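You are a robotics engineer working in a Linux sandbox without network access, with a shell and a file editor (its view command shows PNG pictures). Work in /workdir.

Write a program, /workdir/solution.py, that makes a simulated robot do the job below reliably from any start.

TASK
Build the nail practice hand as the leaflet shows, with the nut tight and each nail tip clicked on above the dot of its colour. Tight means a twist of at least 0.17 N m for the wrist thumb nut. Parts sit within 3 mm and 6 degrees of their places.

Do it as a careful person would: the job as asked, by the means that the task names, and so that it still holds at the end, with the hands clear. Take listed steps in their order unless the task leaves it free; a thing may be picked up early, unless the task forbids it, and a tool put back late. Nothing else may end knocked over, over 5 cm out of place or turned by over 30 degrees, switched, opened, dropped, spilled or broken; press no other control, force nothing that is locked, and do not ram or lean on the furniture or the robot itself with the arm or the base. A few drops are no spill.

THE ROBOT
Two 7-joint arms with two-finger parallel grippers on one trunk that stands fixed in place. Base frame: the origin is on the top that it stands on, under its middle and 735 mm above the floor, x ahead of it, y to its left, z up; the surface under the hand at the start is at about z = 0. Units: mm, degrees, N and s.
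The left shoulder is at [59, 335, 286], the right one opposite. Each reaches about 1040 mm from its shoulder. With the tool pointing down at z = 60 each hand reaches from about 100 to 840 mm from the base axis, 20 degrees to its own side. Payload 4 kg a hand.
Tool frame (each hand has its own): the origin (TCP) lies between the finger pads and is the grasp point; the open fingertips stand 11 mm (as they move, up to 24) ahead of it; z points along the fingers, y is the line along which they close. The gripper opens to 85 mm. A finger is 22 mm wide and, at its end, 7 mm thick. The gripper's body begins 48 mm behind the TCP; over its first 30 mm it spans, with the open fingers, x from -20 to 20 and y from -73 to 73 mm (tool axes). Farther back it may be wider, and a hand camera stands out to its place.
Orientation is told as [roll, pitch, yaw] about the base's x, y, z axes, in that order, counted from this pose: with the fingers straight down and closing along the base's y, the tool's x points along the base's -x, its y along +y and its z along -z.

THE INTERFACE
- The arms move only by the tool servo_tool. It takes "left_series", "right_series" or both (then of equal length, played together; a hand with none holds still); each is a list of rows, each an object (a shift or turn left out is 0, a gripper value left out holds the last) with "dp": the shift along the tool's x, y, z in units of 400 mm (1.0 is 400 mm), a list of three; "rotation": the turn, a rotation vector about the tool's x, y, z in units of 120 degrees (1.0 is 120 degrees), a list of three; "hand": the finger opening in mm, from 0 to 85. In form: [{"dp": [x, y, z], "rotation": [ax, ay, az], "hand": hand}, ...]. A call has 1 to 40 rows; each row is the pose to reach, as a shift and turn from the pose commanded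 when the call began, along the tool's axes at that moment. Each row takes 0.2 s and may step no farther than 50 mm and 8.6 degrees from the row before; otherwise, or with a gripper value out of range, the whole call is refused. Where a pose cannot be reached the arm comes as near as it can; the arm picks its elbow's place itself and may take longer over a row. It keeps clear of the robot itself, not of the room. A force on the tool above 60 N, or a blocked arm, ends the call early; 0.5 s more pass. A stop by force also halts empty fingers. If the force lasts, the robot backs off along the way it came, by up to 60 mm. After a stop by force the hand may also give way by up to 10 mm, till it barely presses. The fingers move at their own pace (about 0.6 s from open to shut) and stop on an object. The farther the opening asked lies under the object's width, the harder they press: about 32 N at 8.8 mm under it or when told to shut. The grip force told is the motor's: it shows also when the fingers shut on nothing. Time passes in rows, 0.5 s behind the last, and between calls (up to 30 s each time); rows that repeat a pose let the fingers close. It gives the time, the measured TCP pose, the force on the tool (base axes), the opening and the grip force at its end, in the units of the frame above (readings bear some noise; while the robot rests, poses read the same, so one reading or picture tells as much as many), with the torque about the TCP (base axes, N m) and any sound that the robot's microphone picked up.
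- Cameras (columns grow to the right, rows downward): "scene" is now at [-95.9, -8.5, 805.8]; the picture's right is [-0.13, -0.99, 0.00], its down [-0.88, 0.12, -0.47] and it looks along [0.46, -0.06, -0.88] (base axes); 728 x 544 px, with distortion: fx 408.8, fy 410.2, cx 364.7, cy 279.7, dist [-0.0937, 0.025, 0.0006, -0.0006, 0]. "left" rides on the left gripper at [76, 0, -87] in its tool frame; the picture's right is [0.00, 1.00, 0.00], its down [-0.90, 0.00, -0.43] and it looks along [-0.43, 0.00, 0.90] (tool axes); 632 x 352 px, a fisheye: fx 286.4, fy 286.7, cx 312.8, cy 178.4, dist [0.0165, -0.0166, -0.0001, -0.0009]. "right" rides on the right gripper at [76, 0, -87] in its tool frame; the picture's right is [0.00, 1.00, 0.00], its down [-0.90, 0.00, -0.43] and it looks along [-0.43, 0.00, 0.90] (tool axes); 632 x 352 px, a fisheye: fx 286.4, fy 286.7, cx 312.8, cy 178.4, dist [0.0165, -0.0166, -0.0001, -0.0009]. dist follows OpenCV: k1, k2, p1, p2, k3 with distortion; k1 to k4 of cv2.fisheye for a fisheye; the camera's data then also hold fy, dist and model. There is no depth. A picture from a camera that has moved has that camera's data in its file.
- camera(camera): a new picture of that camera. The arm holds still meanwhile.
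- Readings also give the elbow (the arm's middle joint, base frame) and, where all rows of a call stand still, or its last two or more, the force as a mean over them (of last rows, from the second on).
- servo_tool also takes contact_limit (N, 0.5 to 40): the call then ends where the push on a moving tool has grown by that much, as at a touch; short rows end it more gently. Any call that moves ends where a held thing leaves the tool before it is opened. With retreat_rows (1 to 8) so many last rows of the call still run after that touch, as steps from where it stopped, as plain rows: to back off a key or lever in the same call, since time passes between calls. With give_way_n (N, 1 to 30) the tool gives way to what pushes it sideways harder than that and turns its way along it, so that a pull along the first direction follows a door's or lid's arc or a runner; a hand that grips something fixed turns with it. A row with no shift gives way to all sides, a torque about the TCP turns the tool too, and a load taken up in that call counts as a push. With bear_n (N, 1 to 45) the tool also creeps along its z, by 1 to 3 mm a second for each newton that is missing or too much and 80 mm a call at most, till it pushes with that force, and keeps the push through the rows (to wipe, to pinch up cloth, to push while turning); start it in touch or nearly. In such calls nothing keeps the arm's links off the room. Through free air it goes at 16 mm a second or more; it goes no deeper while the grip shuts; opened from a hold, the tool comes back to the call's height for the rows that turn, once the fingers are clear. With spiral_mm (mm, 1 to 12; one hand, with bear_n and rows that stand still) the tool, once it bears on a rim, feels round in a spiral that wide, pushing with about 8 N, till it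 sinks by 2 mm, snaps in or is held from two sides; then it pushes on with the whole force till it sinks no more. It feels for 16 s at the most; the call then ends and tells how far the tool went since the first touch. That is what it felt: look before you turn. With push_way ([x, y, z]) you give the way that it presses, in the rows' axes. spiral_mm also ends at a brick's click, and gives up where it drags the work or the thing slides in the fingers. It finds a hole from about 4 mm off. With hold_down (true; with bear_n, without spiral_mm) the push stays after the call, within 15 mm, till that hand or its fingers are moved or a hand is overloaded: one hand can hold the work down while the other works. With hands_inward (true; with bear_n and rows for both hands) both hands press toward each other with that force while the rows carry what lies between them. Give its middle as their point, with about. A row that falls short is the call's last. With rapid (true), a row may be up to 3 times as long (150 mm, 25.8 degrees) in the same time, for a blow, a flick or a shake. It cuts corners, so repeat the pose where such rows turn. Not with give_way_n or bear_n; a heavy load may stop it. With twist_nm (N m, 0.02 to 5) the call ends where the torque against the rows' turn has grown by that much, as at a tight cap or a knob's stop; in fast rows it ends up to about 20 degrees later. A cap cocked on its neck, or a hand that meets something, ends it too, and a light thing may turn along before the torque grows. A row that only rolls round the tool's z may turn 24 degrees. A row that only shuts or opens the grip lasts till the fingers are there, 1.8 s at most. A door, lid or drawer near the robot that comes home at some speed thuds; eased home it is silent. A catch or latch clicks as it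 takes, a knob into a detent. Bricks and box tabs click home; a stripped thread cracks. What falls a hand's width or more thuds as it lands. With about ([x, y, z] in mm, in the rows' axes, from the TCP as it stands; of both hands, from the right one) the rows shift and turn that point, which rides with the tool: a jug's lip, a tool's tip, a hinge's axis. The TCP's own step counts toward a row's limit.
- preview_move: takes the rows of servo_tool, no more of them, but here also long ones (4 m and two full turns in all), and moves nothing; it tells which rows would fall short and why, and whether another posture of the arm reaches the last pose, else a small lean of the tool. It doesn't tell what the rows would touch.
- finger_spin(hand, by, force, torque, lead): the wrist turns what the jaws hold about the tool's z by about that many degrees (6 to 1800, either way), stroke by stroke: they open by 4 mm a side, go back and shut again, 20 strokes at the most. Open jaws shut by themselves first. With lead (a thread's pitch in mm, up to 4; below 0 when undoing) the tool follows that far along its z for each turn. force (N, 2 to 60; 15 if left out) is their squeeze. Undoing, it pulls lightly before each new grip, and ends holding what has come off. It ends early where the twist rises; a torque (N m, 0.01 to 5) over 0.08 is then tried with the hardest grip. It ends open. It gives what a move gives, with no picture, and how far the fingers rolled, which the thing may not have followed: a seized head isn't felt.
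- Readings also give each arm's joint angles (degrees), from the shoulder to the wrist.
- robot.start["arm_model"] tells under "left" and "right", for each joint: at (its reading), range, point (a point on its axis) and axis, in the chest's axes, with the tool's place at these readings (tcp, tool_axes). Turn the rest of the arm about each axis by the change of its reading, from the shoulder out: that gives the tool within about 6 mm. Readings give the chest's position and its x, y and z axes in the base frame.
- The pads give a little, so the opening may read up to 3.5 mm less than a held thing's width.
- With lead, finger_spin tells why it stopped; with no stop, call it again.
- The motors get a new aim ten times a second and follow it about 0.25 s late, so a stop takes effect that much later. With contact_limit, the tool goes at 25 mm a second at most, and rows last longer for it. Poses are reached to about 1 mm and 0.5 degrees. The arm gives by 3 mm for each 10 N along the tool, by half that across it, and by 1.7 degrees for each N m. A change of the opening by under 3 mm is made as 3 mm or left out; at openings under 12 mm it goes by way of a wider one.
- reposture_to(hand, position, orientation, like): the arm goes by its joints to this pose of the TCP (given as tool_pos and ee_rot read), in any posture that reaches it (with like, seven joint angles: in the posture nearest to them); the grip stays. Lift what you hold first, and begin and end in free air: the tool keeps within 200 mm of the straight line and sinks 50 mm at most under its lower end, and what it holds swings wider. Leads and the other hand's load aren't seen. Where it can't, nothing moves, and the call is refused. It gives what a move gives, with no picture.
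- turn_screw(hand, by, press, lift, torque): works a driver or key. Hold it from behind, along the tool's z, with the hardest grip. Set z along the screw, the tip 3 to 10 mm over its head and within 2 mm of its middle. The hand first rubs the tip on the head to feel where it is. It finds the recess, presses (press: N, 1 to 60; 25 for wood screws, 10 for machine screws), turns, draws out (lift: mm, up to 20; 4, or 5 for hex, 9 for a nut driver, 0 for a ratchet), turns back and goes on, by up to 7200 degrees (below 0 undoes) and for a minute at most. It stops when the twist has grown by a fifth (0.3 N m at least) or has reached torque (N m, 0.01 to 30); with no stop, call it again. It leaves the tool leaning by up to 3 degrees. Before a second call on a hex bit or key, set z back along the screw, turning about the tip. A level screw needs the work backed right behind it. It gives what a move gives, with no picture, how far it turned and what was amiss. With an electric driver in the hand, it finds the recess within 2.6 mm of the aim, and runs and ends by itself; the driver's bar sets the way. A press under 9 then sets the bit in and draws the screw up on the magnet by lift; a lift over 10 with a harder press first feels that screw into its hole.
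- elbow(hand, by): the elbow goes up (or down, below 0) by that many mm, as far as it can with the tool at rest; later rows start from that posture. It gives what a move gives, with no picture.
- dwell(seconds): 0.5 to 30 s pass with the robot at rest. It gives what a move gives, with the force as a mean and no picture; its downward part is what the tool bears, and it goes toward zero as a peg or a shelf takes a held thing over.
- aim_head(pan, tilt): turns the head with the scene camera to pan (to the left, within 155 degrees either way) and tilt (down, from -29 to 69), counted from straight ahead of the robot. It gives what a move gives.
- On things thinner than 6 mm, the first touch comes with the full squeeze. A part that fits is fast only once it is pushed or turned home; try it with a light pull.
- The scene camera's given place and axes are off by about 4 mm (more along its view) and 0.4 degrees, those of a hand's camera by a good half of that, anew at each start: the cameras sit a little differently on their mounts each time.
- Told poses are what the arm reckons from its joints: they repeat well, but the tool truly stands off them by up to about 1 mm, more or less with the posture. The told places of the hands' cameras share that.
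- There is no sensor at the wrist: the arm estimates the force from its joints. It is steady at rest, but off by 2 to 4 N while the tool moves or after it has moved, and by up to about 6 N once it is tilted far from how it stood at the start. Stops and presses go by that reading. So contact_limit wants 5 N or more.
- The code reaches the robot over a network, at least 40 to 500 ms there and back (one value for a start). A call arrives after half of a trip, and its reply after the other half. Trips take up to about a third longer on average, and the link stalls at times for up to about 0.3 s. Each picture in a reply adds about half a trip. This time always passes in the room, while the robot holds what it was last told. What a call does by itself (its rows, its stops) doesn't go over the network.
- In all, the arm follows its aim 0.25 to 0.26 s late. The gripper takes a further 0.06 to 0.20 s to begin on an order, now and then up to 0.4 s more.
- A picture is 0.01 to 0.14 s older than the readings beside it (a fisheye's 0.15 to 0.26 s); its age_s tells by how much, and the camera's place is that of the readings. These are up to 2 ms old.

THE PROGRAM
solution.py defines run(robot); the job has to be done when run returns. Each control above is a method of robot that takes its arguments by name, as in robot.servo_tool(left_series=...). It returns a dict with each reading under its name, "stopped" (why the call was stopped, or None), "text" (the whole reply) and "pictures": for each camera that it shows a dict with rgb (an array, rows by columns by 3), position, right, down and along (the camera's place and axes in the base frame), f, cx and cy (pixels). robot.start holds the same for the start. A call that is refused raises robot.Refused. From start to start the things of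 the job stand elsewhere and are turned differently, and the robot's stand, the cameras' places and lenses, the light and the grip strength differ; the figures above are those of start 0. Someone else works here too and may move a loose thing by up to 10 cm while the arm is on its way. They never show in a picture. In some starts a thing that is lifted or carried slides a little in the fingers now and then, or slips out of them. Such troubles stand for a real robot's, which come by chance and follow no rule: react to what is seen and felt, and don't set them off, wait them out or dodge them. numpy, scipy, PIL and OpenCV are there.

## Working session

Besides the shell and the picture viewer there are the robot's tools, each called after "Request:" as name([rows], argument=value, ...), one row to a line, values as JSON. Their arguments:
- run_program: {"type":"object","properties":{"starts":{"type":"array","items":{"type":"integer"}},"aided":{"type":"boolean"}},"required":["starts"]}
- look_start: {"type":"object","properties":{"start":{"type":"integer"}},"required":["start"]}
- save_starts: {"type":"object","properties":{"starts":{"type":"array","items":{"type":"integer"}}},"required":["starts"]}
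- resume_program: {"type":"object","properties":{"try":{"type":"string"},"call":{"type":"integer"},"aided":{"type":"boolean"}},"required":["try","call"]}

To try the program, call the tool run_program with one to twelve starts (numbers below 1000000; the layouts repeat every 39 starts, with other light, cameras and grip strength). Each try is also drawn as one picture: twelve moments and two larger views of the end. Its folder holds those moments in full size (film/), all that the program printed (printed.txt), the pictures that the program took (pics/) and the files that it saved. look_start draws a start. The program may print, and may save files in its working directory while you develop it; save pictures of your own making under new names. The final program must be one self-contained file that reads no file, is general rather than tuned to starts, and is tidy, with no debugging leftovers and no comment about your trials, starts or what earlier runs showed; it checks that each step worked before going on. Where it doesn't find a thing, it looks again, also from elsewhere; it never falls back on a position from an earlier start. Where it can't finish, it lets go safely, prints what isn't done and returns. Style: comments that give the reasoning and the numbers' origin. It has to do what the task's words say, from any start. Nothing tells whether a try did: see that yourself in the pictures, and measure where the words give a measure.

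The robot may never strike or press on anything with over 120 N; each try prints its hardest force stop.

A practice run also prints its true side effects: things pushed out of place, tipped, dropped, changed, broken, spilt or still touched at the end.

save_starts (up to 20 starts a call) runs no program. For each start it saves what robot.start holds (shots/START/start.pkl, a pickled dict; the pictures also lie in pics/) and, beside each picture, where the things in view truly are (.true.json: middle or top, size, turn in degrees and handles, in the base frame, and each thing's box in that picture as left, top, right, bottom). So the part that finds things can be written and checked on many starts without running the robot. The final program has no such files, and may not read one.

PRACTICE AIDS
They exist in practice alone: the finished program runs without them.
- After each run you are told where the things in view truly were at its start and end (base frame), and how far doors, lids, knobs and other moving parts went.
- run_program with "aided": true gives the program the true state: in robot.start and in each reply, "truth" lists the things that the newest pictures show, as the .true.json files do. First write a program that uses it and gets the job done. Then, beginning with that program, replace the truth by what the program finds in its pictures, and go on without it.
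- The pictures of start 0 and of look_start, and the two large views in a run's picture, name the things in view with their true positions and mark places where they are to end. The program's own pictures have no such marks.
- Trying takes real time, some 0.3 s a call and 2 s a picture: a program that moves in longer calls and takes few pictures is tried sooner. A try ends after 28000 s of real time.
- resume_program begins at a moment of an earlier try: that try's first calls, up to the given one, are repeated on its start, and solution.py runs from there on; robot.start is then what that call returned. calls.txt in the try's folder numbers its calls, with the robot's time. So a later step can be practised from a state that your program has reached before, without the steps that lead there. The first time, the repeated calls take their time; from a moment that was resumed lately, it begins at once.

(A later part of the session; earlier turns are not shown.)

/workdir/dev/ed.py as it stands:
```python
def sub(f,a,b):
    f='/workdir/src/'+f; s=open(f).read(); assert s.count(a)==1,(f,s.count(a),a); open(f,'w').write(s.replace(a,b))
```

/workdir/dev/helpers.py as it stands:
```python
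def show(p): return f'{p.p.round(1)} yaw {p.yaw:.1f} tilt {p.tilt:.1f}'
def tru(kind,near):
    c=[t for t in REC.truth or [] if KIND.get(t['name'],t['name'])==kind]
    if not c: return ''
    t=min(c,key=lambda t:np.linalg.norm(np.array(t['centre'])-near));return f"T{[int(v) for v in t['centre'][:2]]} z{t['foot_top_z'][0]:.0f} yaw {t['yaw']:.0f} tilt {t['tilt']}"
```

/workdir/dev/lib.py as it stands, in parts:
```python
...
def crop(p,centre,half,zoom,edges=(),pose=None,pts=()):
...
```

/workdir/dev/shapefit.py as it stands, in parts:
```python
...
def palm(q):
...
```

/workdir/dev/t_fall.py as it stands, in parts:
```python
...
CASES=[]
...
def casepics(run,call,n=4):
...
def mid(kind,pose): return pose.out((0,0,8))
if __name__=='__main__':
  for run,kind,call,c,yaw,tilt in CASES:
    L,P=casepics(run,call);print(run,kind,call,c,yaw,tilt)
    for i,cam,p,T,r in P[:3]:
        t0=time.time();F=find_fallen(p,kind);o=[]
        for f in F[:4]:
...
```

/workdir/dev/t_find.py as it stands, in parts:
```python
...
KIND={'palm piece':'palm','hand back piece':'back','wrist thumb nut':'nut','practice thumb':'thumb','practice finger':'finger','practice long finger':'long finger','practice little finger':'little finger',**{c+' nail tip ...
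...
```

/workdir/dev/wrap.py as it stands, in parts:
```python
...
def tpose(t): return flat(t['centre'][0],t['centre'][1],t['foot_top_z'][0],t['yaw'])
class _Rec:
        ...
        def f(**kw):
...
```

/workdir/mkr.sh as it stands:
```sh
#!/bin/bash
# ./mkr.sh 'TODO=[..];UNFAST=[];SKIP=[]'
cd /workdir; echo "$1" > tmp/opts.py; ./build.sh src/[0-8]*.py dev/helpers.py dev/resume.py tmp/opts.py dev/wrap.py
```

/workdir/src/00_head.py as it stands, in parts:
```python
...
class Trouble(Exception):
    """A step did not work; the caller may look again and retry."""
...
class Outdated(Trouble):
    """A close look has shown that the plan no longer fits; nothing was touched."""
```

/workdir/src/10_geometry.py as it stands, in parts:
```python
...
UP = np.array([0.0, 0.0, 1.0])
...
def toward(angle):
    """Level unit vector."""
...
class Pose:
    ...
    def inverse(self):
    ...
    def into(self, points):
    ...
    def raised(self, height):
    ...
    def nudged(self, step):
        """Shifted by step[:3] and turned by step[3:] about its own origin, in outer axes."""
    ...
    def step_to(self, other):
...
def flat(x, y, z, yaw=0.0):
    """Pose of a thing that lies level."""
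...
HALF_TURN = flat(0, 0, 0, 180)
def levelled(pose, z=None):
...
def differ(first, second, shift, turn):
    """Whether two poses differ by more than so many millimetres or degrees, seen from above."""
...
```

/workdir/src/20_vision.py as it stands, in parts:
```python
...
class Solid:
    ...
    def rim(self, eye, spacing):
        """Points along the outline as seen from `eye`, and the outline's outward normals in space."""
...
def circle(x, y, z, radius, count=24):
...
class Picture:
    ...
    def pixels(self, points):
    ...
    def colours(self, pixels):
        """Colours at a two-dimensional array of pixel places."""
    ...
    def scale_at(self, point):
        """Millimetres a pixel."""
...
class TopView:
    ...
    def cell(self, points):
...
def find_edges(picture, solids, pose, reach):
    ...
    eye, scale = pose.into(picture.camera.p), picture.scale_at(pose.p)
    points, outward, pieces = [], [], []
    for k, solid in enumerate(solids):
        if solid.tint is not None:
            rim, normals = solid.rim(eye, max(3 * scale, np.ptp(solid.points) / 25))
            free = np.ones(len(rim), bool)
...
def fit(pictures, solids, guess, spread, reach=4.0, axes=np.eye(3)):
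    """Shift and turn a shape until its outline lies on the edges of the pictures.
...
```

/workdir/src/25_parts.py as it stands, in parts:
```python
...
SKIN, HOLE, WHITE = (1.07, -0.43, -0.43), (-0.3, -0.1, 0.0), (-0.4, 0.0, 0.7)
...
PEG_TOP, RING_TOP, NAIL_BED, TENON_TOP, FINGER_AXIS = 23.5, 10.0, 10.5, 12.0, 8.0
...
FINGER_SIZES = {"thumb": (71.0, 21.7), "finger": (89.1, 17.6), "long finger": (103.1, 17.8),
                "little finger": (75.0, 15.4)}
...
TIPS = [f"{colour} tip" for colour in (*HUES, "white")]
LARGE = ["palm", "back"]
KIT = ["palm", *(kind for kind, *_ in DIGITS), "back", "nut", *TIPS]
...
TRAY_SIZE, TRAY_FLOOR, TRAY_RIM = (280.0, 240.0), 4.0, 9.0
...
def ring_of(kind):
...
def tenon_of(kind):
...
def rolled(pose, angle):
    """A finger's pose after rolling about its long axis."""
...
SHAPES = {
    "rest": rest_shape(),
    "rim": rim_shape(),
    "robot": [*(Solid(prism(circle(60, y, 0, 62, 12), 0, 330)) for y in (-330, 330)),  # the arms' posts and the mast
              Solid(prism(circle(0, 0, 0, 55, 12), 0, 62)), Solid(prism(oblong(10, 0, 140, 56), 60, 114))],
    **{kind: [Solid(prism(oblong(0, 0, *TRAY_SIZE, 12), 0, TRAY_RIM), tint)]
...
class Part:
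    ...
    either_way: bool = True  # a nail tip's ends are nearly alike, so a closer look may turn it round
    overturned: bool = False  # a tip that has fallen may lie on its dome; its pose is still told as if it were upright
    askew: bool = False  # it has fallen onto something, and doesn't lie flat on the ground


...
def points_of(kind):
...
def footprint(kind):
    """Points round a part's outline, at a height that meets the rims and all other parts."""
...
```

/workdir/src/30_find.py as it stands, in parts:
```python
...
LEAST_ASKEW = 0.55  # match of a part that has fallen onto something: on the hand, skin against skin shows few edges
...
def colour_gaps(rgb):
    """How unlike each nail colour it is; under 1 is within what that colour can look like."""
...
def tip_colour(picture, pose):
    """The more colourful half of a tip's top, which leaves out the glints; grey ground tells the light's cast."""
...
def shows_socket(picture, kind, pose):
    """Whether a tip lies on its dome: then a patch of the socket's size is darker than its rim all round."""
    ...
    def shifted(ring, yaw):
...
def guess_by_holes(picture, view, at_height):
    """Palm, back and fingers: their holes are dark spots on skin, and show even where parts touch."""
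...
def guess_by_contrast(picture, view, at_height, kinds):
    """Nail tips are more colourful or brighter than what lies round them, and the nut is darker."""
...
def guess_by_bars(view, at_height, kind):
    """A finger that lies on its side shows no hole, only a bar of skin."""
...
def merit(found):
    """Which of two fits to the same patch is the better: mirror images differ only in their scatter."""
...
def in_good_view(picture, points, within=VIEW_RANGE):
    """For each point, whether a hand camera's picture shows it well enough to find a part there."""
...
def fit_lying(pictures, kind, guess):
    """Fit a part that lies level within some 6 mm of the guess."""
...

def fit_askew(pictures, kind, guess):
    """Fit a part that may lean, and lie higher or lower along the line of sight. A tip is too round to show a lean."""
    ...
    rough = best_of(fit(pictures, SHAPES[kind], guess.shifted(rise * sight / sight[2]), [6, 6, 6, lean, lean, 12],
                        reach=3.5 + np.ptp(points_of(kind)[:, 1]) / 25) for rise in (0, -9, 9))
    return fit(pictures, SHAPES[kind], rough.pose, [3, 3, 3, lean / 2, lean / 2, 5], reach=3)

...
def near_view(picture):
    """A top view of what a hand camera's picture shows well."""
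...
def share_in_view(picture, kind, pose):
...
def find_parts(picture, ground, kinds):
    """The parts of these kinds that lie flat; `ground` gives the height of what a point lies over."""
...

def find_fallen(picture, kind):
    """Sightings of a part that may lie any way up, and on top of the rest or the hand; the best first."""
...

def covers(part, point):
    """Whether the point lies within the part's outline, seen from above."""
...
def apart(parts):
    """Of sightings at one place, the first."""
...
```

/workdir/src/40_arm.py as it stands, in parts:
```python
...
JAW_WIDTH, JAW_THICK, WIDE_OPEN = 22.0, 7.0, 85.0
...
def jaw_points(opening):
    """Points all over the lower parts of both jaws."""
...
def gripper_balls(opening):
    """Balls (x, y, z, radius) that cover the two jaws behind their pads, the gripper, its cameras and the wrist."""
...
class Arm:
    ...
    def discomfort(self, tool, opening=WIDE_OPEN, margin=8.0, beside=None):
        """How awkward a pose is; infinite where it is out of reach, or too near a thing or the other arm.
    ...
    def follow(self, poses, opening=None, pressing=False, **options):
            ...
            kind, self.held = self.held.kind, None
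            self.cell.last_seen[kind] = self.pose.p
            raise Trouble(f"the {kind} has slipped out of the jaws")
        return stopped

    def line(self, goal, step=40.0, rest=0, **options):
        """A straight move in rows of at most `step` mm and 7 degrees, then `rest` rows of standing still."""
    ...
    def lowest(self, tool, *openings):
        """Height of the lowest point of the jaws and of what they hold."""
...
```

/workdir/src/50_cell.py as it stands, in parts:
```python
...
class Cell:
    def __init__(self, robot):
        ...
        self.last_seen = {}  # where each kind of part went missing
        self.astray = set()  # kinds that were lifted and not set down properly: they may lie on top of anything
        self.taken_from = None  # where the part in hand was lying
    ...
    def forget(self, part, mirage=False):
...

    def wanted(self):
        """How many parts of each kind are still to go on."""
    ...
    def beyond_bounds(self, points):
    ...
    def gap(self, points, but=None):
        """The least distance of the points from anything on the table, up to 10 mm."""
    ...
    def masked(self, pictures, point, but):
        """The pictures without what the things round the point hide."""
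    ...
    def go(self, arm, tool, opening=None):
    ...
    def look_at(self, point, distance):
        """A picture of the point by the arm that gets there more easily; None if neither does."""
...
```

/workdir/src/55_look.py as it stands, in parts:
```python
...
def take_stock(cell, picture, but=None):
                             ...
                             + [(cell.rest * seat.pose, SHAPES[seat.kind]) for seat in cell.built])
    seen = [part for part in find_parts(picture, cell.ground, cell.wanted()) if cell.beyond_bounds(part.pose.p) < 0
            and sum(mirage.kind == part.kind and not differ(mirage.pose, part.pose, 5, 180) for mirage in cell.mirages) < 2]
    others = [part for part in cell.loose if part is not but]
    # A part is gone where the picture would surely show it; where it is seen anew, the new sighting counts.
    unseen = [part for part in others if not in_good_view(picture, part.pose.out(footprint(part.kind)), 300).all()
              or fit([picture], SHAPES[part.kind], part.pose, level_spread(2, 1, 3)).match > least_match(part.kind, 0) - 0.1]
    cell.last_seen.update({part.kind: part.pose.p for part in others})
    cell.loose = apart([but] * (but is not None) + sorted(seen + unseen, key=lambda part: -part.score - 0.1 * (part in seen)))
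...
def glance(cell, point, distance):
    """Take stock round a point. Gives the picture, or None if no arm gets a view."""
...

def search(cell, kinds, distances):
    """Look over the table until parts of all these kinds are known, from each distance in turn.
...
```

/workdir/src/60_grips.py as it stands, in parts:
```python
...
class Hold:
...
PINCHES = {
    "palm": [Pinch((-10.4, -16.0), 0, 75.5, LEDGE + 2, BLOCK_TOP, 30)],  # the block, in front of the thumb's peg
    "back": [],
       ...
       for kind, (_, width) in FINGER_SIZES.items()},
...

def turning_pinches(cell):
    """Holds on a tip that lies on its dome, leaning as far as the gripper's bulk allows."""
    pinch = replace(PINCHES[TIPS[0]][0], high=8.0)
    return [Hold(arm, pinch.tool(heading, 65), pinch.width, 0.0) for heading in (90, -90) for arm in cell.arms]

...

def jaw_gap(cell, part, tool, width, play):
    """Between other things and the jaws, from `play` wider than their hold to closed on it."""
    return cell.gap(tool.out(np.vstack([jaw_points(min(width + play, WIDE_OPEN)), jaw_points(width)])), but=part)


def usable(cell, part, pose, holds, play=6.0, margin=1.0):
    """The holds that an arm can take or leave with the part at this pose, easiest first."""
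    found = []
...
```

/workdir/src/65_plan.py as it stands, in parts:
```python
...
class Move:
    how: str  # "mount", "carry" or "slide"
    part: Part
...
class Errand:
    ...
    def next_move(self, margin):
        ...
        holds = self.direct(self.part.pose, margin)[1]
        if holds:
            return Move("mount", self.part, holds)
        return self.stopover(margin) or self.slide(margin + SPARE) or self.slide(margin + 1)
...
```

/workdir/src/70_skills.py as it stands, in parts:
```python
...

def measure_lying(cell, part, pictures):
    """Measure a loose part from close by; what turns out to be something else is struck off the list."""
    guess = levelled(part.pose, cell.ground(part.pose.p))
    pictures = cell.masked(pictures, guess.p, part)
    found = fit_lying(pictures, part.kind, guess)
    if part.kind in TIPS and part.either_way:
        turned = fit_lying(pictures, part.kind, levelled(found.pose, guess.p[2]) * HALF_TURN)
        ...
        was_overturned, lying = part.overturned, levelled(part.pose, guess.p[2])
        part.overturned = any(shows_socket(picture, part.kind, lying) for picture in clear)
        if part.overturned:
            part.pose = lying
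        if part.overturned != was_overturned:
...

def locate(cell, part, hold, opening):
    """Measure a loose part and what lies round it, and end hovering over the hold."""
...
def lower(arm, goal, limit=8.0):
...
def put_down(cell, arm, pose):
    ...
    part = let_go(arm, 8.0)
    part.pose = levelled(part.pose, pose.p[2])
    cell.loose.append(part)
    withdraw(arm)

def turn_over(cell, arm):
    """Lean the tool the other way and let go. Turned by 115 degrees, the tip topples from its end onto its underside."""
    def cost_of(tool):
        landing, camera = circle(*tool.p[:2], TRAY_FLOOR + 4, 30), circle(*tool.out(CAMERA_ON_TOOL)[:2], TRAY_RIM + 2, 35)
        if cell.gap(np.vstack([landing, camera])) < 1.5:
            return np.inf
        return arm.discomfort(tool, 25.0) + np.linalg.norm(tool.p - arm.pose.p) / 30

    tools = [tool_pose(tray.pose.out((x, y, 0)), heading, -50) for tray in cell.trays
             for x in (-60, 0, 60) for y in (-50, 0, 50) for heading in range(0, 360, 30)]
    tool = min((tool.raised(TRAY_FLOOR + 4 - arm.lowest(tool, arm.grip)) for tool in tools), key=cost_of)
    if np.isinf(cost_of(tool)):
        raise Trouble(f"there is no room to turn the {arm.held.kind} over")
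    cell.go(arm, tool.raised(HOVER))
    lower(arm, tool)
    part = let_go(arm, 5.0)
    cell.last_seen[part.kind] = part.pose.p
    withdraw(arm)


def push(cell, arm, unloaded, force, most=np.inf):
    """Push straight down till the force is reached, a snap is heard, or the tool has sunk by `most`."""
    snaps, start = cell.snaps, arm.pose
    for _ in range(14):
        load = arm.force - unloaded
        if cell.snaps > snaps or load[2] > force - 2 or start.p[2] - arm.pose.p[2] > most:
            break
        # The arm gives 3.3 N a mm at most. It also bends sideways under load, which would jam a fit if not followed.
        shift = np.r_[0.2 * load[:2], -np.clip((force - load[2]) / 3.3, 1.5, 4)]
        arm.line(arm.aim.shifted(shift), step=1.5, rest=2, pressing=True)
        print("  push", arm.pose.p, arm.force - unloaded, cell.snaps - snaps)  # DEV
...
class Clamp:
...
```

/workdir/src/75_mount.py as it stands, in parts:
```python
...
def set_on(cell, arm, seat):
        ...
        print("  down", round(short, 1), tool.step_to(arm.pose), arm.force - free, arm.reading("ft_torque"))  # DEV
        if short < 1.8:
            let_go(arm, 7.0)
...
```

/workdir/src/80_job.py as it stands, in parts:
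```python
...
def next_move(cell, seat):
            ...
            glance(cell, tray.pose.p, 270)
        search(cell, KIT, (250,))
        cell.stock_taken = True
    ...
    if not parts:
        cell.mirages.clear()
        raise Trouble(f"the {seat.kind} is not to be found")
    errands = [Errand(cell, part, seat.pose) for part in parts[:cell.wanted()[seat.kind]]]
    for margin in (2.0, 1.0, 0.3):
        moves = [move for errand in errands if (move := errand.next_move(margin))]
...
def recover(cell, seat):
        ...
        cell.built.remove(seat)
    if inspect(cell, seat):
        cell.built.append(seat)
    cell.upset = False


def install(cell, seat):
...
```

View /workdir/tmp/s.png

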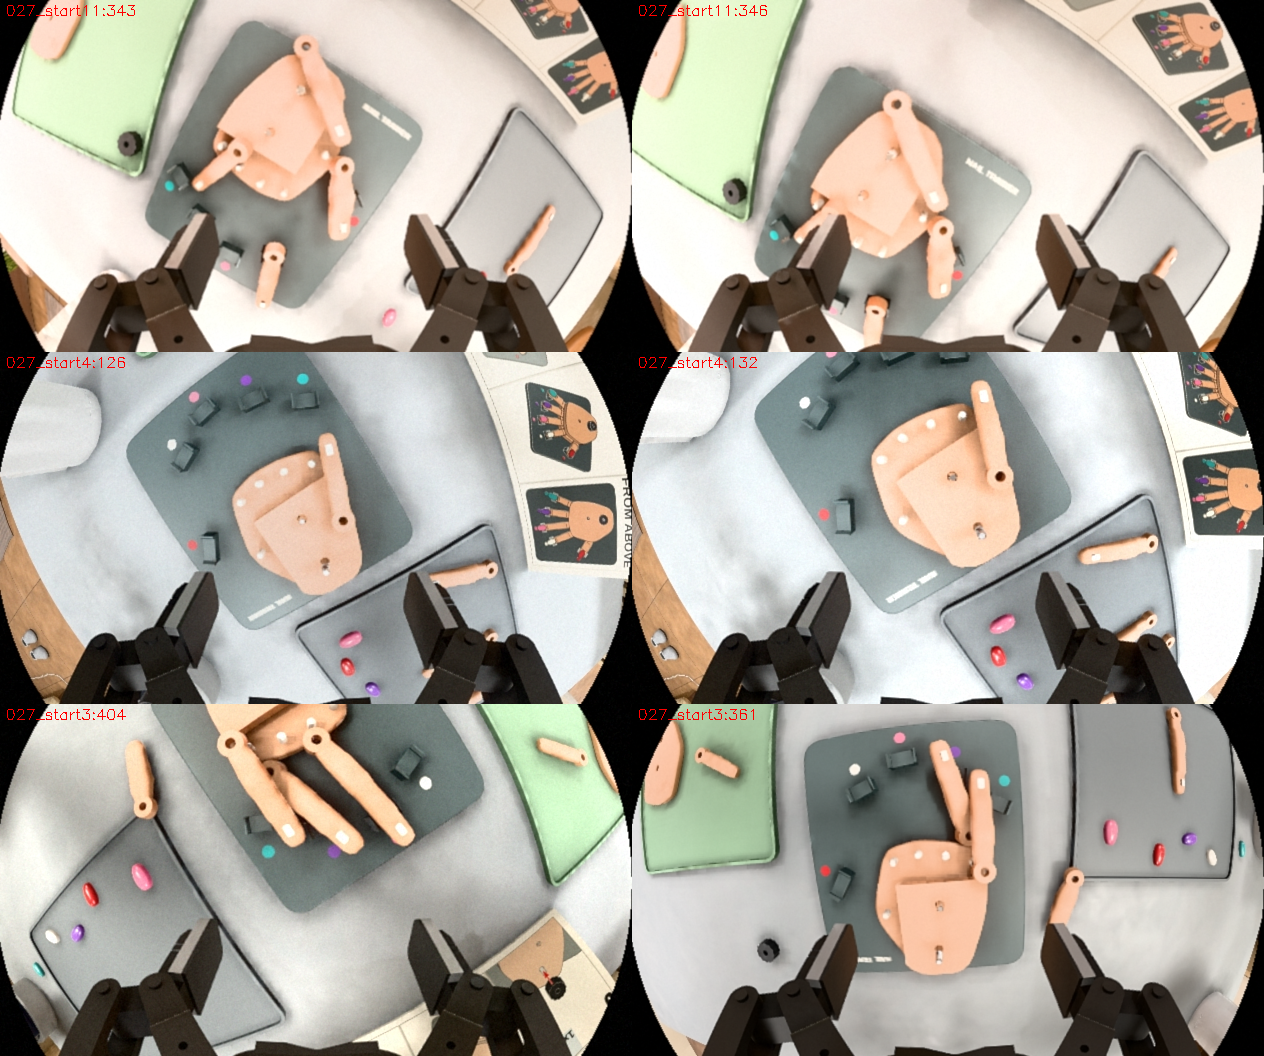

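```bash
cd /workdir/dev; cat > _a.py <<'E'
from ed import sub
s=open('/workdir/src/30_find.py').read()
a=s.index('def find_fallen');b=s.index('def covers')
s=s[:a]+'''def toward_tenon(picture, kind, guess):
    """A finger's pose, swung about its ring to where a white spot shows: that stands out even on the palm."""
    ring, tenon = guess * flat(*ring_of(kind)), tenon_of(kind) + TENON_TOP * UP
    poses = [ring * flat(0, 0, 0, yaw) * flat(*-ring_of(kind)) for yaw in range(0, 360, 2)]
    white = picture.colours(picture.pixels(np.array([pose.out(tenon + [(0, 0, 0), (-5.5, 0, 0), (5.5, 0, 0), (0, 10, 0)])
                                                     for pose in poses]))) @ WHITE
    return poses[np.argmax(white[:, 0] - white[:, 1:].max(1))]


def find_fallen(picture, kind, things):
    """Sightings of a part that may lie any way up, even on top of the hand.

    They are scored by the edges that the known `things` don't explain; the best comes first.
    """
    view, eye, parts = near_view(picture), picture.camera.p, []
    known = np.vstack([picture.pixels(pose.out(solid.rim(pose.into(eye), 1.5)[0]))
                       for pose, solids in things for solid in solids if solid.tint is not None])
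    for height in (6.0, 24.0, 42.0):
        at_height = functools.partial(under, picture, view, lambda place, height=height: height)
        guesses = [guess for guesses in itertools.chain(guess_by_holes(picture, view, at_height),
                                                        guess_by_contrast(picture, view, at_height, [kind]))
                   for its_kind, guess in guesses if its_kind == kind]
        if kind in FINGER_SIZES:
            guesses += [other for guess in guesses for other in (rolled(guess, 180), toward_tenon(picture, kind, guess))]
            guesses += guess_by_bars(view, at_height, kind)
        for guess in guesses:
            if share_in_view(picture, kind, guess) > 0.7:
                found = fit_askew([picture], kind, guess)
                if found.match > LEAST_ASKEW and found.seen > 0.7:
                    edges = found.edges[0]
                    new = cdist(edges.found, known).min(1) * picture.scale_at(found.pose.p) > 2.5
                    parts.append(Part(kind, found.pose, found.match * np.average(new, weights=edges.weights)))
    return apart(sorted((part for part in parts if part.score > 0.25), key=lambda part: -part.score))


'''+s[b:]
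open('/workdir/src/30_find.py','w').write(s)
s=open('t_fall.py').read()
s=s.replace("F=find_fallen(p,kind)","F=find_fallen(p,kind,things_at(L,i,c))").replace("if __name__","""def things_at(L,i,c):
    W={}
    for n,k,r in L[max(0,i-60):i+12]:
        for t in r.get('truth') or []:
            if t['name'] in KIND or t['name'].endswith('rest'):
                for key in [q for q in W if q[0]==t['name'] and (t['name']!='practice finger' or np.hypot(q[1]-t['centre'][0],q[2]-t['centre'][1])<5)]: del W[key]
                W[(t['name'],*t['centre'][:2])]=t
    out=[]
    for t in W.values():
        if np.linalg.norm(np.array(t['centre'])-c)<3: continue
        pose=tpose(t)
        if t['tilt']>2: pose=flat(*t['centre'][:2],t['centre'][2]-8,t['yaw']+(180 if t['tilt']>100 else 0))
        out.append((pose,SHAPES[KIND.get(t['name'],'rest')]))
    return out
if __name__""").replace("in CASES:","in CASES[int(sys.argv[1])::2]:").replace("P[:3]","P[:2]")
open('t_fall.py','w').write(s)
E
python3 _a.py; export OMP_NUM_THREADS=1 OPENBLAS_NUM_THREADS=1; (timeout 560 python3 t_fall.py 0 > ../tmp/f0.txt 2>&1 &  timeout 560 python3 t_fall.py 1 > ../tmp/f1.txt 2>&1; wait); cat ../tmp/f0.txt ../tmp/f1.txt
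```

```text
027_start11 little finger 196 [305. 271.  35.] -112.0 21.0
    195 24s 1 HIT 0.58 dz1 dyaw-2 t23
    198 26s 1 HIT 0.71 dz3 dyaw-2 t23
027_start11 thumb 317 [335. 167.  36.] -63.0 25.0
    316 22s 1 HIT 0.81 dz2 dyaw2 t27
    319 20s 2 HIT 0.84 dz1 dyaw2 t28 | x 0.44
027_start11 long finger 371 [348.  92.  20.] -6.0 3.0
    370 21s 3 HIT 0.94 dz0 dyaw-0 t2 | x 0.56 | x 0.55
    373 16s 2 HIT 0.92 dz1 dyaw0 t3 | x 0.25
027_start3 finger 235 [519.   8.  33.] 22.0 19.0
    234 15s 3 HIT 0.85 dz3 dyaw-3 t20 | x 0.59 | x 0.57
    237 17s 6 HIT 0.81 dz2 dyaw-3 t20 | x 0.58 | x 0.58 | x 0.56
027_start3 finger 362 [519.   8.  33.] 22.0 20.0
    361 27s 2 HIT 0.62 dz0 dyaw-4 t21 | x 0.36
    364 25s 3 HIT 0.58 dz1 dyaw-3 t20 | x 0.44 | x 0.28
027_start4 little finger 127 [277. 118.  46.] 162.0 0.0
    126 36s 5 HIT 0.69 dz1 dyaw0 t1 | x 0.60 | x 0.60 | x 0.57
    129 30s 3 x 0.56 | x 0.56 | HIT 0.47 dz1 dyaw-0 t3
027_start7 little finger 124 [390. 459.  12.] 1.0 90.0
    123 34s 1 HIT 0.66 dz34 dyaw93 t97
    126 25s 1 HIT 0.71 dz2 dyaw89 t93
027_start7 thumb 183 [362.  72.  14.] -28.0 11.0
    182 37s 4 HIT 0.84 dz-1 dyaw-1 t166 | x 0.62 | x 0.59 | x 0.46
    185 27s 3 HIT 0.80 dz-5 dyaw-0 t167 | x 0.57 | x 0.36
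027_start7 long finger 242 [288. 159.  24.] 111.0 169.0
    241 17s 2 HIT 0.88 dz-1 dyaw179 t168 | x 0.54
    244 22s 2 HIT 0.67 dz7 dyaw-180 t18 | x 0.60
027_start11 finger 224 [227. 183.  30.] -75.0 13.0
    223 16s 1 HIT 0.89 dz-10 dyaw0 t169
    226 17s 1 HIT 0.87 dz2 dyaw0 t13
027_start11 finger 344 [403. 225.  46.] -39.0 0.0
    343 24s 1 HIT 0.35 dz1 dyaw0 t1
    346 19s 4 x 0.65 | x 0.56 | x 0.55 | HIT 0.34 dz1 dyaw0 t1
027_start3 little finger 177 [776. -51.  12.] 61.0 175.0
    176 17s 4 HIT 0.99 dz-4 dyaw180 t179 | x 0.56 | x 0.35 | x 0.25
    180 18s 3 HIT 0.97 dz-1 dyaw180 t175 | x 0.63 | x 0.57
027_start3 thumb 329 [411. 105.   9.] -13.0 169.0
    328 21s 3 HIT 0.97 dz3 dyaw-179 t165 | x 0.44 | x 0.30
    331 20s 1 HIT 0.97 dz-2 dyaw-179 t169
027_start3 long finger 399 [556.   2.  34.] 14.0 0.0
    398 26s 2 HIT 0.67 dz0 dyaw0 t2 | x 0.30
    401 27s 2 HIT 0.66 dz1 dyaw0 t2 | x 0.25
027_start4 finger 152 [353.  62.  13.] 95.0 168.0
    151 34s 0 
    154 23s 2 HIT 0.94 dz0 dyaw-180 t165 | x 0.56
027_start7 finger 152 [340.  22.  13.] 2.0 90.0
    151 35s 1 HIT 0.56 dz3 dyaw-89 t93
    154 32s 1 HIT 0.54 dz13 dyaw-89 t93
027_start7 finger 214 [377. 107.  21.] -111.0 9.0
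    213 37s 2 x 0.70 | HIT 0.70 dz11 dyaw-0 t160
    216 22s 1 HIT 0.74 dz1 dyaw1 t12
```

```bash
cd /workdir/dev; cat > t_how.py <<'E'
from t_fall import *
out=[];ims=[]
for run,kind,call,c,yaw,tilt in CASES:
    L,P=casepics(run,call);pics=[e[2] for e in P[1:3]]
    yaw0=yaw+(180 if tilt>100 else 90 if tilt>60 else 0)
    g=flat(*c[:2],c[2]-8,yaw0);res={}
    for turn in (0,180):
        for roll in (0,90,180,270):
            res[turn,roll]=fit_askew(pics,kind,rolled(g*flat(0,0,0,turn),roll))
    best=max(res.values(),key=lambda f:f.match)
    up=max((res[0,0],res[180,0]),key=lambda f:f.match)
    def ten(f):
        o=[]
        for p in pics:
            w=p.colours(p.pixels(f.pose.out(tenon_of(kind)+TENON_TOP*UP+[(0,0,0),(0,2,0),(0,-2,0),(0,9,-1),(0,12,0),(0,15,1)]))[None])[0]@WHITE
            o.append(round(float(w[:3].mean()-w[3:].mean())))
        return o
    print(run[4:],kind,tilt,' '.join(f'{f.match:.2f}' for f in res.values()),'tilt',round(best.pose.tilt),'dz',round(mid(kind,best.pose)[2]-c[2],1),'merit',round(merit(res[0,0]),2),round(merit(res[0,180]),2),'tenon',ten(up),flush=True)
    if tilt==90:
        for p in pics: ims.append(crop(p,c,55,420,best.edges,best.pose))
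cv2.imwrite('/workdir/tmp/s.png',np.vstack([np.hstack(ims[:2]),np.hstack(ims[2:4])])[...,::-1])
E
export OMP_NUM_THREADS=1 OPENBLAS_NUM_THREADS=1; timeout 560 python3 t_how.py
```

```text
start11 little finger 21.0 0.79 0.31 0.73 0.35 0.30 0.33 0.40 0.39 tilt 23 dz 1.4 merit 0.45 0.31 tenon [41, 34]
start11 finger 13.0 0.95 0.42 0.85 0.58 0.48 0.47 0.55 0.45 tilt 14 dz 1.6 merit 0.65 0.45 tenon [34, 42]
start11 thumb 25.0 0.88 0.38 0.76 0.25 0.42 0.29 0.47 0.34 tilt 27 dz 1.4 merit 0.55 0.34 tenon [36, 48]
start11 finger 0.0 0.63 0.35 0.53 0.29 0.26 0.28 0.27 0.24 tilt 1 dz 0.7 merit 0.29 0.11 tenon [28, 40]
start11 long finger 3.0 0.93 0.52 0.83 0.42 0.43 0.33 0.49 0.39 tilt 4 dz 1.1 merit 0.55 0.37 tenon [35, 40]
start3 little finger 175.0 0.77 0.39 0.90 0.41 0.40 0.39 0.47 0.39 tilt 179 dz 3.1 merit 0.44 0.52 tenon [0, -1]
start3 finger 19.0 0.92 0.36 0.83 0.44 0.42 0.42 0.51 0.42 tilt 20 dz 2.2 merit 0.62 0.4 tenon [42, 38]
start3 thumb 169.0 0.70 0.34 0.95 0.70 0.45 0.39 0.53 0.45 tilt 168 dz -0.5 merit 0.26 0.63 tenon [-5, 0]
start3 finger 20.0 0.74 0.32 0.63 0.38 0.39 0.38 0.41 0.32 tilt 20 dz 0.9 merit 0.38 0.18 tenon [46, 36]
start3 long finger 0.0 0.89 0.38 0.78 0.41 0.41 0.37 0.47 0.39 tilt 0 dz 0.6 merit 0.55 0.33 tenon [60, 58]
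start4 little finger 0.0 0.73 0.37 0.64 0.42 0.31 0.32 0.30 0.35 tilt 2 dz 0.8 merit 0.43 0.24 tenon [49, 58]
start4 finger 168.0 0.77 0.77 0.96 0.77 0.47 0.40 0.57 0.40 tilt 167 dz 0.1 merit 0.4 0.67 tenon [1, 0]
start7 little finger 90.0 0.62 0.39 0.45 0.69 0.40 0.57 0.46 0.36 tilt 94 dz 0.2 merit 0.11 -0.06 tenon [38, 20]
start7 finger 90.0 0.38 0.32 0.41 0.57 0.61 0.70 0.47 0.44 tilt 93 dz -0.4 merit -0.16 -0.13 tenon [31, 55]
start7 thumb 11.0 0.94 0.34 0.91 0.36 0.46 0.44 0.52 0.46 tilt 11 dz 0.2 merit 0.62 0.56 tenon [34, 38]
start7 finger 9.0 0.89 0.54 0.81 0.39 0.43 0.38 0.50 0.43 tilt 11 dz 1.9 merit 0.51 0.39 tenon [35, 33]
start7 long finger 169.0 0.64 0.52 0.89 0.52 0.44 0.45 0.51 0.41 tilt 172 dz -2.3 merit 0.17 0.52 tenon [-2, -3]
```

View /workdir/tmp/s.png

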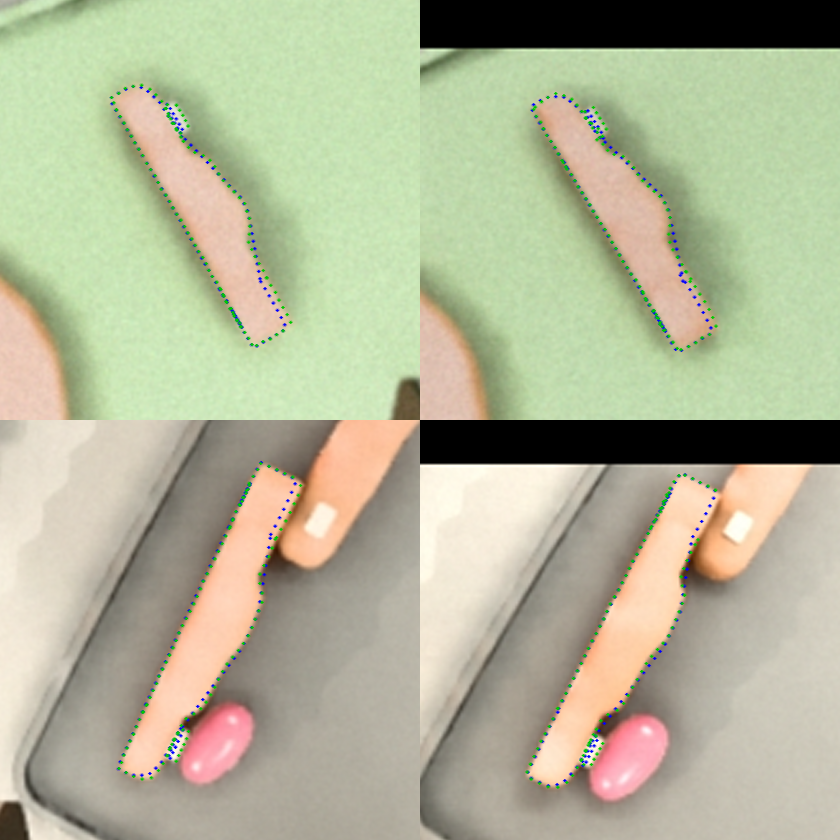

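```bash
cd /workdir/dev; cat > _a.py <<'E'
from ed import sub
# marks seen edge-on
sub('20_vision.py','''        if solid.tint is not None:
            rim, normals = solid.rim(eye,''','''        edge_on = solid.high[2] - solid.low[2] < 1 and abs(eye[2] - solid.low[2]) < 0.3 * np.linalg.norm(eye)
        if solid.tint is not None and not edge_on:
            rim, normals = solid.rim(eye,''')
sub('20_vision.py','''    points, outward, pieces = [], [], []
''','''    points, outward, pieces = [np.zeros((0, 3))], [np.zeros((0, 3))], []
''')
sub('25_parts.py','''    overturned: bool = False  # a tip that has fallen may lie on its dome; its pose is still told as if it were upright
    askew: bool = False  # it has fallen onto something, and doesn't lie flat on the ground
''','''    askew: bool = False  # it has fallen, and doesn't lie flat on the ground as the kit's parts do
    roll: float = 0.0  # of a fallen finger or tip about its long axis; the pose leaves this out

    @property
    def overturned(self):
        return abs(self.roll) > 45

    def lie_askew(self, pose):
        self.askew = True
        self.roll = np.degrees(np.arctan2(-pose.R[2, 0], pose.R[2, 2])) if self.kind in FINGER_SIZES else self.roll
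        self.pose = rolled(pose, -self.roll) if self.kind in FINGER_SIZES else pose
''')
sub('30_find.py','''def fit_askew(pictures, kind, guess):''','''def fit_askew(pictures, kind, guess, rises=(0, -9, 9)):''')
sub('30_find.py','''for rise in (0, -9, 9))''','''for rise in rises)''')
sub('30_find.py','''                if found.match > LEAST_ASKEW and found.seen > 0.7:''','''                if found.match > LEAST_ASKEW and found.seen > 0.7 and has_colour(picture, kind, found.pose):''')
sub('30_find.py','''def find_fallen(''','''def has_colour(picture, kind, pose):
    if kind in TIPS:
        return colour_gaps(tip_colour(picture, pose))[kind] < 1.15
    core = picture.colours(picture.pixels(pose.out(footprint(kind) * (0.4, 0.7, 0) + FINGER_AXIS * UP))[None])
    return (np.median(core[0] @ SKIN - 0.21 * core[0].mean(1)) > 10) == (kind != "nut")


def find_fallen(''')
sub('50_cell.py','''        self.astray = set()  # kinds that were lifted and not set down properly: they may lie on top of anything''',
'''        self.astray = set()  # kinds of which a part may have fallen: it can lie any way up, and on top of anything''')
sub('50_cell.py','''    def wanted(self):''','''    def is_mirage(self, part):
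        """One wrong sighting may have been a true one that was moved since; two at one place are not."""
        return sum(each.kind == part.kind and not differ(each.pose, part.pose, 5, 180) for each in self.mirages) >= 2

    def wanted(self):''')
sub('40_arm.py','''            self.cell.last_seen[kind] = self.pose.p
''','''            self.cell.last_seen[kind] = self.pose.p
            self.cell.astray.add(kind)
''')
sub('55_look.py','''    seen = [part for part in find_parts(picture, cell.ground, cell.wanted()) if cell.beyond_bounds(part.pose.p) < 0
            and sum(mirage.kind == part.kind and not differ(mirage.pose, part.pose, 5, 180) for mirage in cell.mirages) < 2]''',
'''    seen = [part for part in find_parts(picture, cell.ground, cell.wanted())
            if cell.beyond_bounds(part.pose.p) < 0 and not cell.is_mirage(part)]''')
sub('55_look.py','''    unseen = [part for part in others if not in_good_view(picture, part.pose.out(footprint(part.kind)), 300).all()
''','''    unseen = [part for part in others
              if part.askew or not in_good_view(picture, part.pose.out(footprint(part.kind)), 300).all()
''')
s=open('/workdir/src/55_look.py').read()
a=s.index('def search(')
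s=s[:a]+'''def examine(cell, part, pictures=()):
    """Find out from two sides how a part lies that may have fallen. Gives whether it is there at all."""
    kind, guesses = part.kind, [part.pose]
    places = [part.pose.p + side * 35 * toward(part.pose.yaw) for side in (1, -1)]
    pictures = [*pictures, *filter(None, (cell.look_at(place, 190) for place in places))]
    if not pictures:
        return True
    if kind in FINGER_SIZES:
        guesses = [rolled(pose, roll) for pose in (part.pose, part.pose * HALF_TURN) for roll in (0, 90, 180, 270)]
    found = max((fit_askew(pictures, kind, guess, range(-27, 28, 9)) for guess in guesses), key=merit)
    ground = cell.ground(found.pose.p)
    level = fit_lying(pictures, kind, levelled(found.pose, ground))
    print("  examined", kind, show(found.pose), f"{found.match:.2f} {merit(found):.2f} level {level.match:.2f} {merit(level):.2f}", tru(kind, found.pose.p))  # DEV
    if found.match < LEAST_ASKEW or not has_colour(pictures[-1], kind, found.pose):
        cell.forget(part, mirage=True)
        return False
    # Two views tell a tilt to 2 degrees and a height to 2 mm; a tip on its dome looks 4 mm higher than it lies.
    off_ground = found.pose.tilt > 3.5 or found.pose.p[2] - ground > (7 if kind in TIPS else 3)
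    if off_ground and merit(found) > merit(level) + 0.03:
        part.lie_askew(found.pose)
    else:
        part.pose, part.askew, part.roll = levelled(level.pose, ground), False, part.roll * (kind in TIPS)
    part.score = found.match
    return True


def look_for_fallen(cell, picture, kind):
    for part in find_fallen(picture, kind, cell.things())[:2]:
        print("  fallen?", kind, show(part.pose), f"{part.score:.2f}")  # DEV
        if cell.beyond_bounds(part.pose.p) < 0 and not cell.is_mirage(part):
            part.lie_askew(part.pose)
            cell.loose.append(part)
            if examine(cell, part, [picture]):
                return


def search(cell, kinds, distances):
    """Look over the table until parts of all these kinds are known, from each distance in turn.

    It begins round where a part was seen last, or else round the tray that it belongs in.
    """
    def missing():
        return next(iter(Counter(kinds) - Counter(part.kind for part in cell.loose)), None)

    grid = np.array([(x, y, 0.0) for x in range(0, 1100, 30) for y in range(-600, 800, 30)])
    grid = grid[(cell.beyond_bounds(grid) < -40) & (SHAPES["leaflet"][0].distance(cell.leaflet.into(grid + UP)) > 10)
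                & np.all([solid.distance(grid + UP) > 10 for solid in SHAPES["robot"]], 0)]
    unseen = dict.fromkeys(distances, grid)
    for within, distance in itertools.product((150, np.inf), distances):
        while kind := missing():
            points = unseen[distance]
            away = np.linalg.norm(points - cell.last_seen.get(kind, cell.trays[kind not in (*LARGE, "nut")].pose.p) * (1, 1, 0), axis=1)
            if not (away < within).any():
                break
            odds, spans = (away < within) / (1 + (away / 120) ** 4), cdist(points, points)
            best = np.argmax(np.maximum(1 - spans / (0.5 * distance), 0) @ odds)
            print("search", kind, distance, points[best], len(points))  # DEV
            picture = glance(cell, points[best] + cell.ground(points[best]) * UP, distance)
            done = spans[best] < 0.2 * distance  # this much has had the best view that there is
            if picture:  # farther out a point counts as seen with room for a part round it
                room = circle(0, 0, 0, 15 + np.ptp(points_of(kind)[:, 1]) / 4, 4)
                done |= np.all([in_good_view(picture, points + shift, 1.35 * distance) for shift in room], 0)
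                if kind in cell.astray and missing() == kind:
                    look_for_fallen(cell, picture, kind)
            unseen[distance] = points[~done]
'''
open('/workdir/src/55_look.py','w').write(s)
sub('60_grips.py','''def turning_pinches(cell):
    """Holds on a tip that lies on its dome, leaning as far as the gripper's bulk allows."""
    pinch = replace(PINCHES[TIPS[0]][0], high=8.0)
    return [Hold(arm, pinch.tool(heading, 65), pinch.width, 0.0) for heading in (90, -90) for arm in cell.arms]''',
'''def turning_pinches(cell, kind):
    """Holds on an overturned finger or tip, leaning as far as the gripper's bulk allows."""
    pinch = replace(PINCHES[kind][0], high=points_of(kind)[:, 2].max())
    return [Hold(arm, pinch.tool(heading, 65), pinch.width, 0.0) for heading in (90, -90) for arm in cell.arms]''')
sub('60_grips.py','''def jaw_gap(cell, part, tool, width, play):
    """Between other things and the jaws, from `play` wider than their hold to closed on it."""
    return cell.gap(tool.out(np.vstack([jaw_points(min(width + play, WIDE_OPEN)), jaw_points(width)])), but=part)''',
'''def jaw_gap(cell, part, tool, width, play):
    """Between other things and the jaws, from `play` wider than their hold to closed on it."""
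    points = tool.out(np.vstack([jaw_points(min(width + play, WIDE_OPEN)), jaw_points(width)]))
    balls, below = gripper_balls(width)[2:], np.vstack([circle(0, 0, -0.8, 0.6, 6), -UP])
    body = (tool.out(balls[:, :3])[:, None] + balls[:, 3:, None] * below).reshape(-1, 3)
    # The body comes down among the parts only where the tool leans far; its balls are some 3 mm too large.
    return cell.gap(np.vstack([points, body[body[:, 2] < 30] + 3 * UP]), but=part)''')
sub('65_plan.py','turning_pinches(cell)','turning_pinches(cell, part.kind)')
sub('65_plan.py','''        if holds:
            return Move("mount", self.part, holds)''','''        if holds and self.part.overturned:
            return Move("turn", self.part, holds)
        if holds and not self.part.askew:  # its place between the jaws would be too uncertain
            return Move("mount", self.part, holds)''')
sub('65_plan.py','''"mount", "carry" or "slide"''','''"mount", "carry", "turn" or "slide"''')
sub('70_skills.py','''    guess = levelled(part.pose, cell.ground(part.pose.p))
    pictures = cell.masked(pictures, guess.p, part)
    found = fit_lying(pictures, part.kind, guess)
    if part.kind in TIPS and part.either_way:''','''    guess = levelled(part.pose, cell.ground(part.pose.p))
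    pictures = cell.masked(pictures, guess.p, part)
    found = fit_lying(pictures, part.kind, guess)
    if part.kind in TIPS and part.either_way:''')
sub('70_skills.py','''        part.overturned = any(shows_socket(picture, part.kind, lying) for picture in clear)''','''        part.roll = 180 * any(shows_socket(picture, part.kind, lying) for picture in clear)''')
sub('70_skills.py','''def locate(cell''','''def measure_askew(cell, part, pictures):
    guess = rolled(part.pose, part.roll) if part.kind in FINGER_SIZES else part.pose
    lean = 0.05 if part.kind in TIPS else 2.0
    found = fit(pictures, SHAPES[part.kind], guess, [3, 3, 2, lean, lean, 4], reach=4)
    print("  askew", part.kind, guess.step_to(found.pose), f"{found.match:.2f} {found.seen:.2f}", tru(part.kind, part.pose.p))  # DEV
    if found.match < LEAST_ASKEW - 0.1:
        cell.forget(part, mirage=True)
        raise Outdated(f"the {part.kind} is not where it was")
    part.lie_askew(found.pose)


def locate(cell''')
sub('70_skills.py','''    measure_lying(cell, part, pictures)
    if differ''','''    (measure_askew if part.askew else measure_lying)(cell, part, pictures)
    if differ''')
s=open('/workdir/src/70_skills.py').read()
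a=s.index('def turn_over(');b=s.index('def push(')
s=s[:a]+'''def turn_over(cell, arm):
    """Stand the held part on its end in a tray, 25 degrees toward its underside, and let it topple."""
    part = arm.held
    length, held = np.ptp(points_of(part.kind)[:, 1]), rolled(part.pose, part.roll)
    way = -np.sign(held.R[2, 1])  # along the part's y: the end that points away from the gripper goes down
    standing = flat(0, 0, 0).nudged(np.array([0, 0, 0, 65 * way, 0, 0])) * held.inverse()
    standing = standing.raised(TRAY_FLOOR + 3 - arm.lowest(standing, arm.grip))
    landing = footprint(part.kind) + (0, 0.3 * length * way, TRAY_FLOOR)

    def cost_of(spot):
        tool = spot * standing
        if cell.gap(spot.out(landing)) < 9 or jaw_gap(cell, None, tool, arm.grip, 0.6 * length) < 1:
            return np.inf
        return (max(arm.discomfort(each) for each in (tool, tool.raised(HOVER), tool.shifted(spot.R[:, 1] * 0.6 * length * way)))
                + np.linalg.norm(tool.p - arm.pose.p) / 30)

    spot = min((tray.pose * flat(x, y, 0, yaw) for tray in cell.trays
                for x in range(-80, 81, 40) for y in (-60, 0, 60) for yaw in range(0, 360, 30)), key=cost_of)
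    if np.isinf(cost_of(spot)):
        raise Trouble(f"there is no room to turn the {part.kind} over")
    cell.go(arm, (spot * standing).raised(HOVER))
    lower(arm, spot * standing)
    let_go(arm, 0.6 * length)
    # One that lay on its side now leans on the lower jaw, which lets it down by drawing away.
    arm.line(arm.aim.shifted(spot.R[:, 1] * 0.6 * length * way), step=6.0, rest=2)
    cell.last_seen[part.kind] = spot.p
    withdraw(arm)


'''+s[b:]
s=s.replace('''    part.pose = levelled(part.pose, pose.p[2])
    cell.loose.append(part)''','''    part.pose = levelled(part.pose, pose.p[2])
    cell.loose.append(part)''')
open('/workdir/src/70_skills.py','w').write(s)
sub('75_mount.py','''        if short < 1.8:''','''        if short < (1.8 if seat.kind == "nut" else 4.5):  # a part that misses its pin stays 8 mm or more too high''')
sub('80_job.py','''        cell.mirages.clear()
''','''        cell.mirages.clear()
        cell.astray.add(seat.kind)
''')
sub('80_job.py','''    errands = [Errand(cell, part, seat.pose) for part in parts[:cell.wanted()[seat.kind]]]
''','''    parts = parts[:cell.wanted()[seat.kind]]
    if seat.kind in cell.astray and not all(examine(cell, part) for part in parts):
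        raise Outdated(f"the {seat.kind} is not where it seemed to be")
    errands = [Errand(cell, part, seat.pose) for part in parts]
''')
sub('80_job.py','''        if part.overturned:
            return turn_over''','''        if move.how == "turn":
            return turn_over''')
sub('80_job.py','''    if inspect(cell, seat):
        cell.built.append(seat)
''','''    if inspect(cell, seat):
        cell.built.append(seat)
    elif cell.lifted == seat.kind:
        cell.astray.add(seat.kind)
''')
E
python3 _a.py; grep -n "lifted\|taken_from" ../src/*.py | cut -c1-170
```

```text
../src/50_cell.py:16:        self.taken_from = None  # where the part in hand was lying
../src/65_plan.py:32:    lifted, over = (pose.raised(CARRY_HEIGHT - pose.p[2]) for pose in (start, seat))
../src/65_plan.py:33:    return [lifted] + between(lifted, over, 40.0)
../src/70_skills.py:112:    cell.taken_from = part.pose
../src/70_skills.py:120:    # A tip shifts by a millimetre or so as it is lifted, and is too small for a picture to tell its height and pitch.
../src/75_mount.py:130:        arm.held.pose, cell.taken_from = arm.held.pose * HALF_TURN, cell.taken_from * HALF_TURN
../src/80_job.py:79:                put_down(cell, arm, cell.taken_from)
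../src/80_job.py:114:    elif cell.lifted == seat.kind:
```

```bash
cd /workdir/dev; cat > _a.py <<'E'
from ed import sub
sub('80_job.py','''    elif cell.lifted == seat.kind:
''','''    else:
''')
sub('80_job.py','search(cell, KIT, (250,))','search(cell, cell.wanted(), (250,))')
sub('55_look.py','''    if found.match < LEAST_ASKEW or not has_colour(pictures[-1], kind, found.pose):''','''    if found.match < LEAST_ASKEW:''')
sub('65_plan.py','''        if holds and not self.part.askew:  # its place between the jaws would be too uncertain''',
'''        if holds and (self.pairs or not self.part.askew):  # askew, its place between the jaws would be too uncertain''')
E
python3 _a.py; cat >> resume.py <<'E'
    cell.astray = set(globals().get('ASTRAY', []))
    cell.last_seen = {k: np.array(v, float) for k, v in globals().get('LAST', {}).items()}
    cell.stock_taken = globals().get('STOCK', True)
E
cd ..; cat dev/wrap.py; grep -h ^mount runs/027_start7/printed.txt runs/027_start3/printed.txt; tail -3 runs/027_start7/calls.txt | cut -c1-100;  tail -2 runs/027_start3/calls.txt | cut -c1-100; grep -c . runs/027_start7/calls.txt; python3 dev/undef.py
```

```text
# ---- dev wrapper: records every call ----
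import pickle as _pk, time as _tm, traceback as _tb
KIND={'palm piece':'palm','hand back piece':'back','wrist thumb nut':'nut','practice thumb':'thumb','practice finger':'finger','practice long finger':'long finger','practice little finger':'little finger',**{c+' nail tip':c+' tip' for c in('red','pink','purple','teal','white')}}
def tpose(t): return flat(t['centre'][0],t['centre'][1],t['foot_top_z'][0],t['yaw'])
class _Rec:
    def __init__(s,robot):
        s.r=robot;s.start=robot.start;s.Refused=robot.Refused;s.log=[];s.truth=robot.start.get('truth');s.keep('start',{},robot.start)
    def keep(s,name,kw,r):
        r=dict(r)
        if r.get('pictures'): r['pictures']={c:{**{k:v for k,v in P.items() if k!='rgb'},'png':cv2.imencode('.png',P['rgb'])[1]} for c,P in r['pictures'].items()}
        if r.get('truth'): s.truth=r['truth']
        s.log.append((name,kw,r))
    def __getattr__(s,name):
        def f(**kw):
            if len(s.log)>1150: raise SystemError("dev cap")
            try: r=getattr(s.r,name)(**kw)
            except s.Refused as e:
                s.log.append((name,kw,{'refused':str(e)}));print('REFUSED',name,e);raise
            s.keep(name,kw,r)
            extra=[l for l in r['text'].split('\n') if not l.startswith(('t:','left_','right_','chest','head pan','truth','left joints allow','right joints allow')) and 'stops so far' not in l and 'hardest press' not in l]
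            if extra and name!='camera': print(f'  [{len(s.log)-1}]',name,' / '.join(extra)[:400])
            return r
        return f
_run=run
def run(robot):
    global REC
    REC=rec=_Rec(robot);t0=_tm.time();np.set_printoptions(precision=1,suppress=True,linewidth=160)
    try: _run(rec)
    except Exception: print(_tb.format_exc())
    finally:
        print('calls',len(rec.log),'real',round(_tm.time()-t0),'cpu',round(_tm.process_time()),'t',[r['t'] for _,_,r in rec.log if 't' in r][-1]);_pk.dump(rec.log,open('log.pkl','wb'))
mount left 4 [ 0.8  0.1  0.9 -0.2  0.1 -0.2  0.5 -1.7  0.1]
mount right 4 [-1.2 -0.1  1.5 -0.1 -0.  -0.2 -0.  -1.5  0.2]
mount left 4 [-0.6  2.1 -1.4 -0.2 -0.2 -0.  -2.4 -1.8  0. ]
mount right 4 [-1.9  0.2 -2.3 -0.   0.1  0.  -0.9 -0.8 -0.1]
248 424.8 s servo_tool
249 425.8 s servo_tool
250 425.9 s camera
406 707.5 s servo_tool
407 707.6 s camera
250
undefined set()
unused set() set()
```

```bash
cd /workdir; ./mkr.sh 'TODO=["little finger","finger","thumb","long finger"];UNFAST=[];SKIP=["back","nut",*TIPS];MOUNTS=[[0.8,0.1,0.9,-0.2,0.1,-0.2],[-1.2,-0.1,1.5,-0.1,0,-0.2]];ASTRAY=TODO;STOCK=False;LAST={"little finger":(384,439,0),"finger":(313,61,0),"thumb":(348,58,0),"long finger":(255,193,0)}'; sed -i 's/^    cell.built = .*/    cell.built = [s for s in cell.seats if s.kind not in TODO and s.kind not in SKIP]/' dev/resume.py;  ./mkr.sh "$(cat tmp/opts.py)"; tail -5 solution.py | cut -c1-80
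```

```text
2675 solution.py
2675 solution.py
    REC=rec=_Rec(robot);t0=_tm.time();np.set_printoptions(precision=1,suppress=T
    try: _run(rec)
    except Exception: print(_tb.format_exc())
    finally:
        print('calls',len(rec.log),'real',round(_tm.time()-t0),'cpu',round(_tm.p
```

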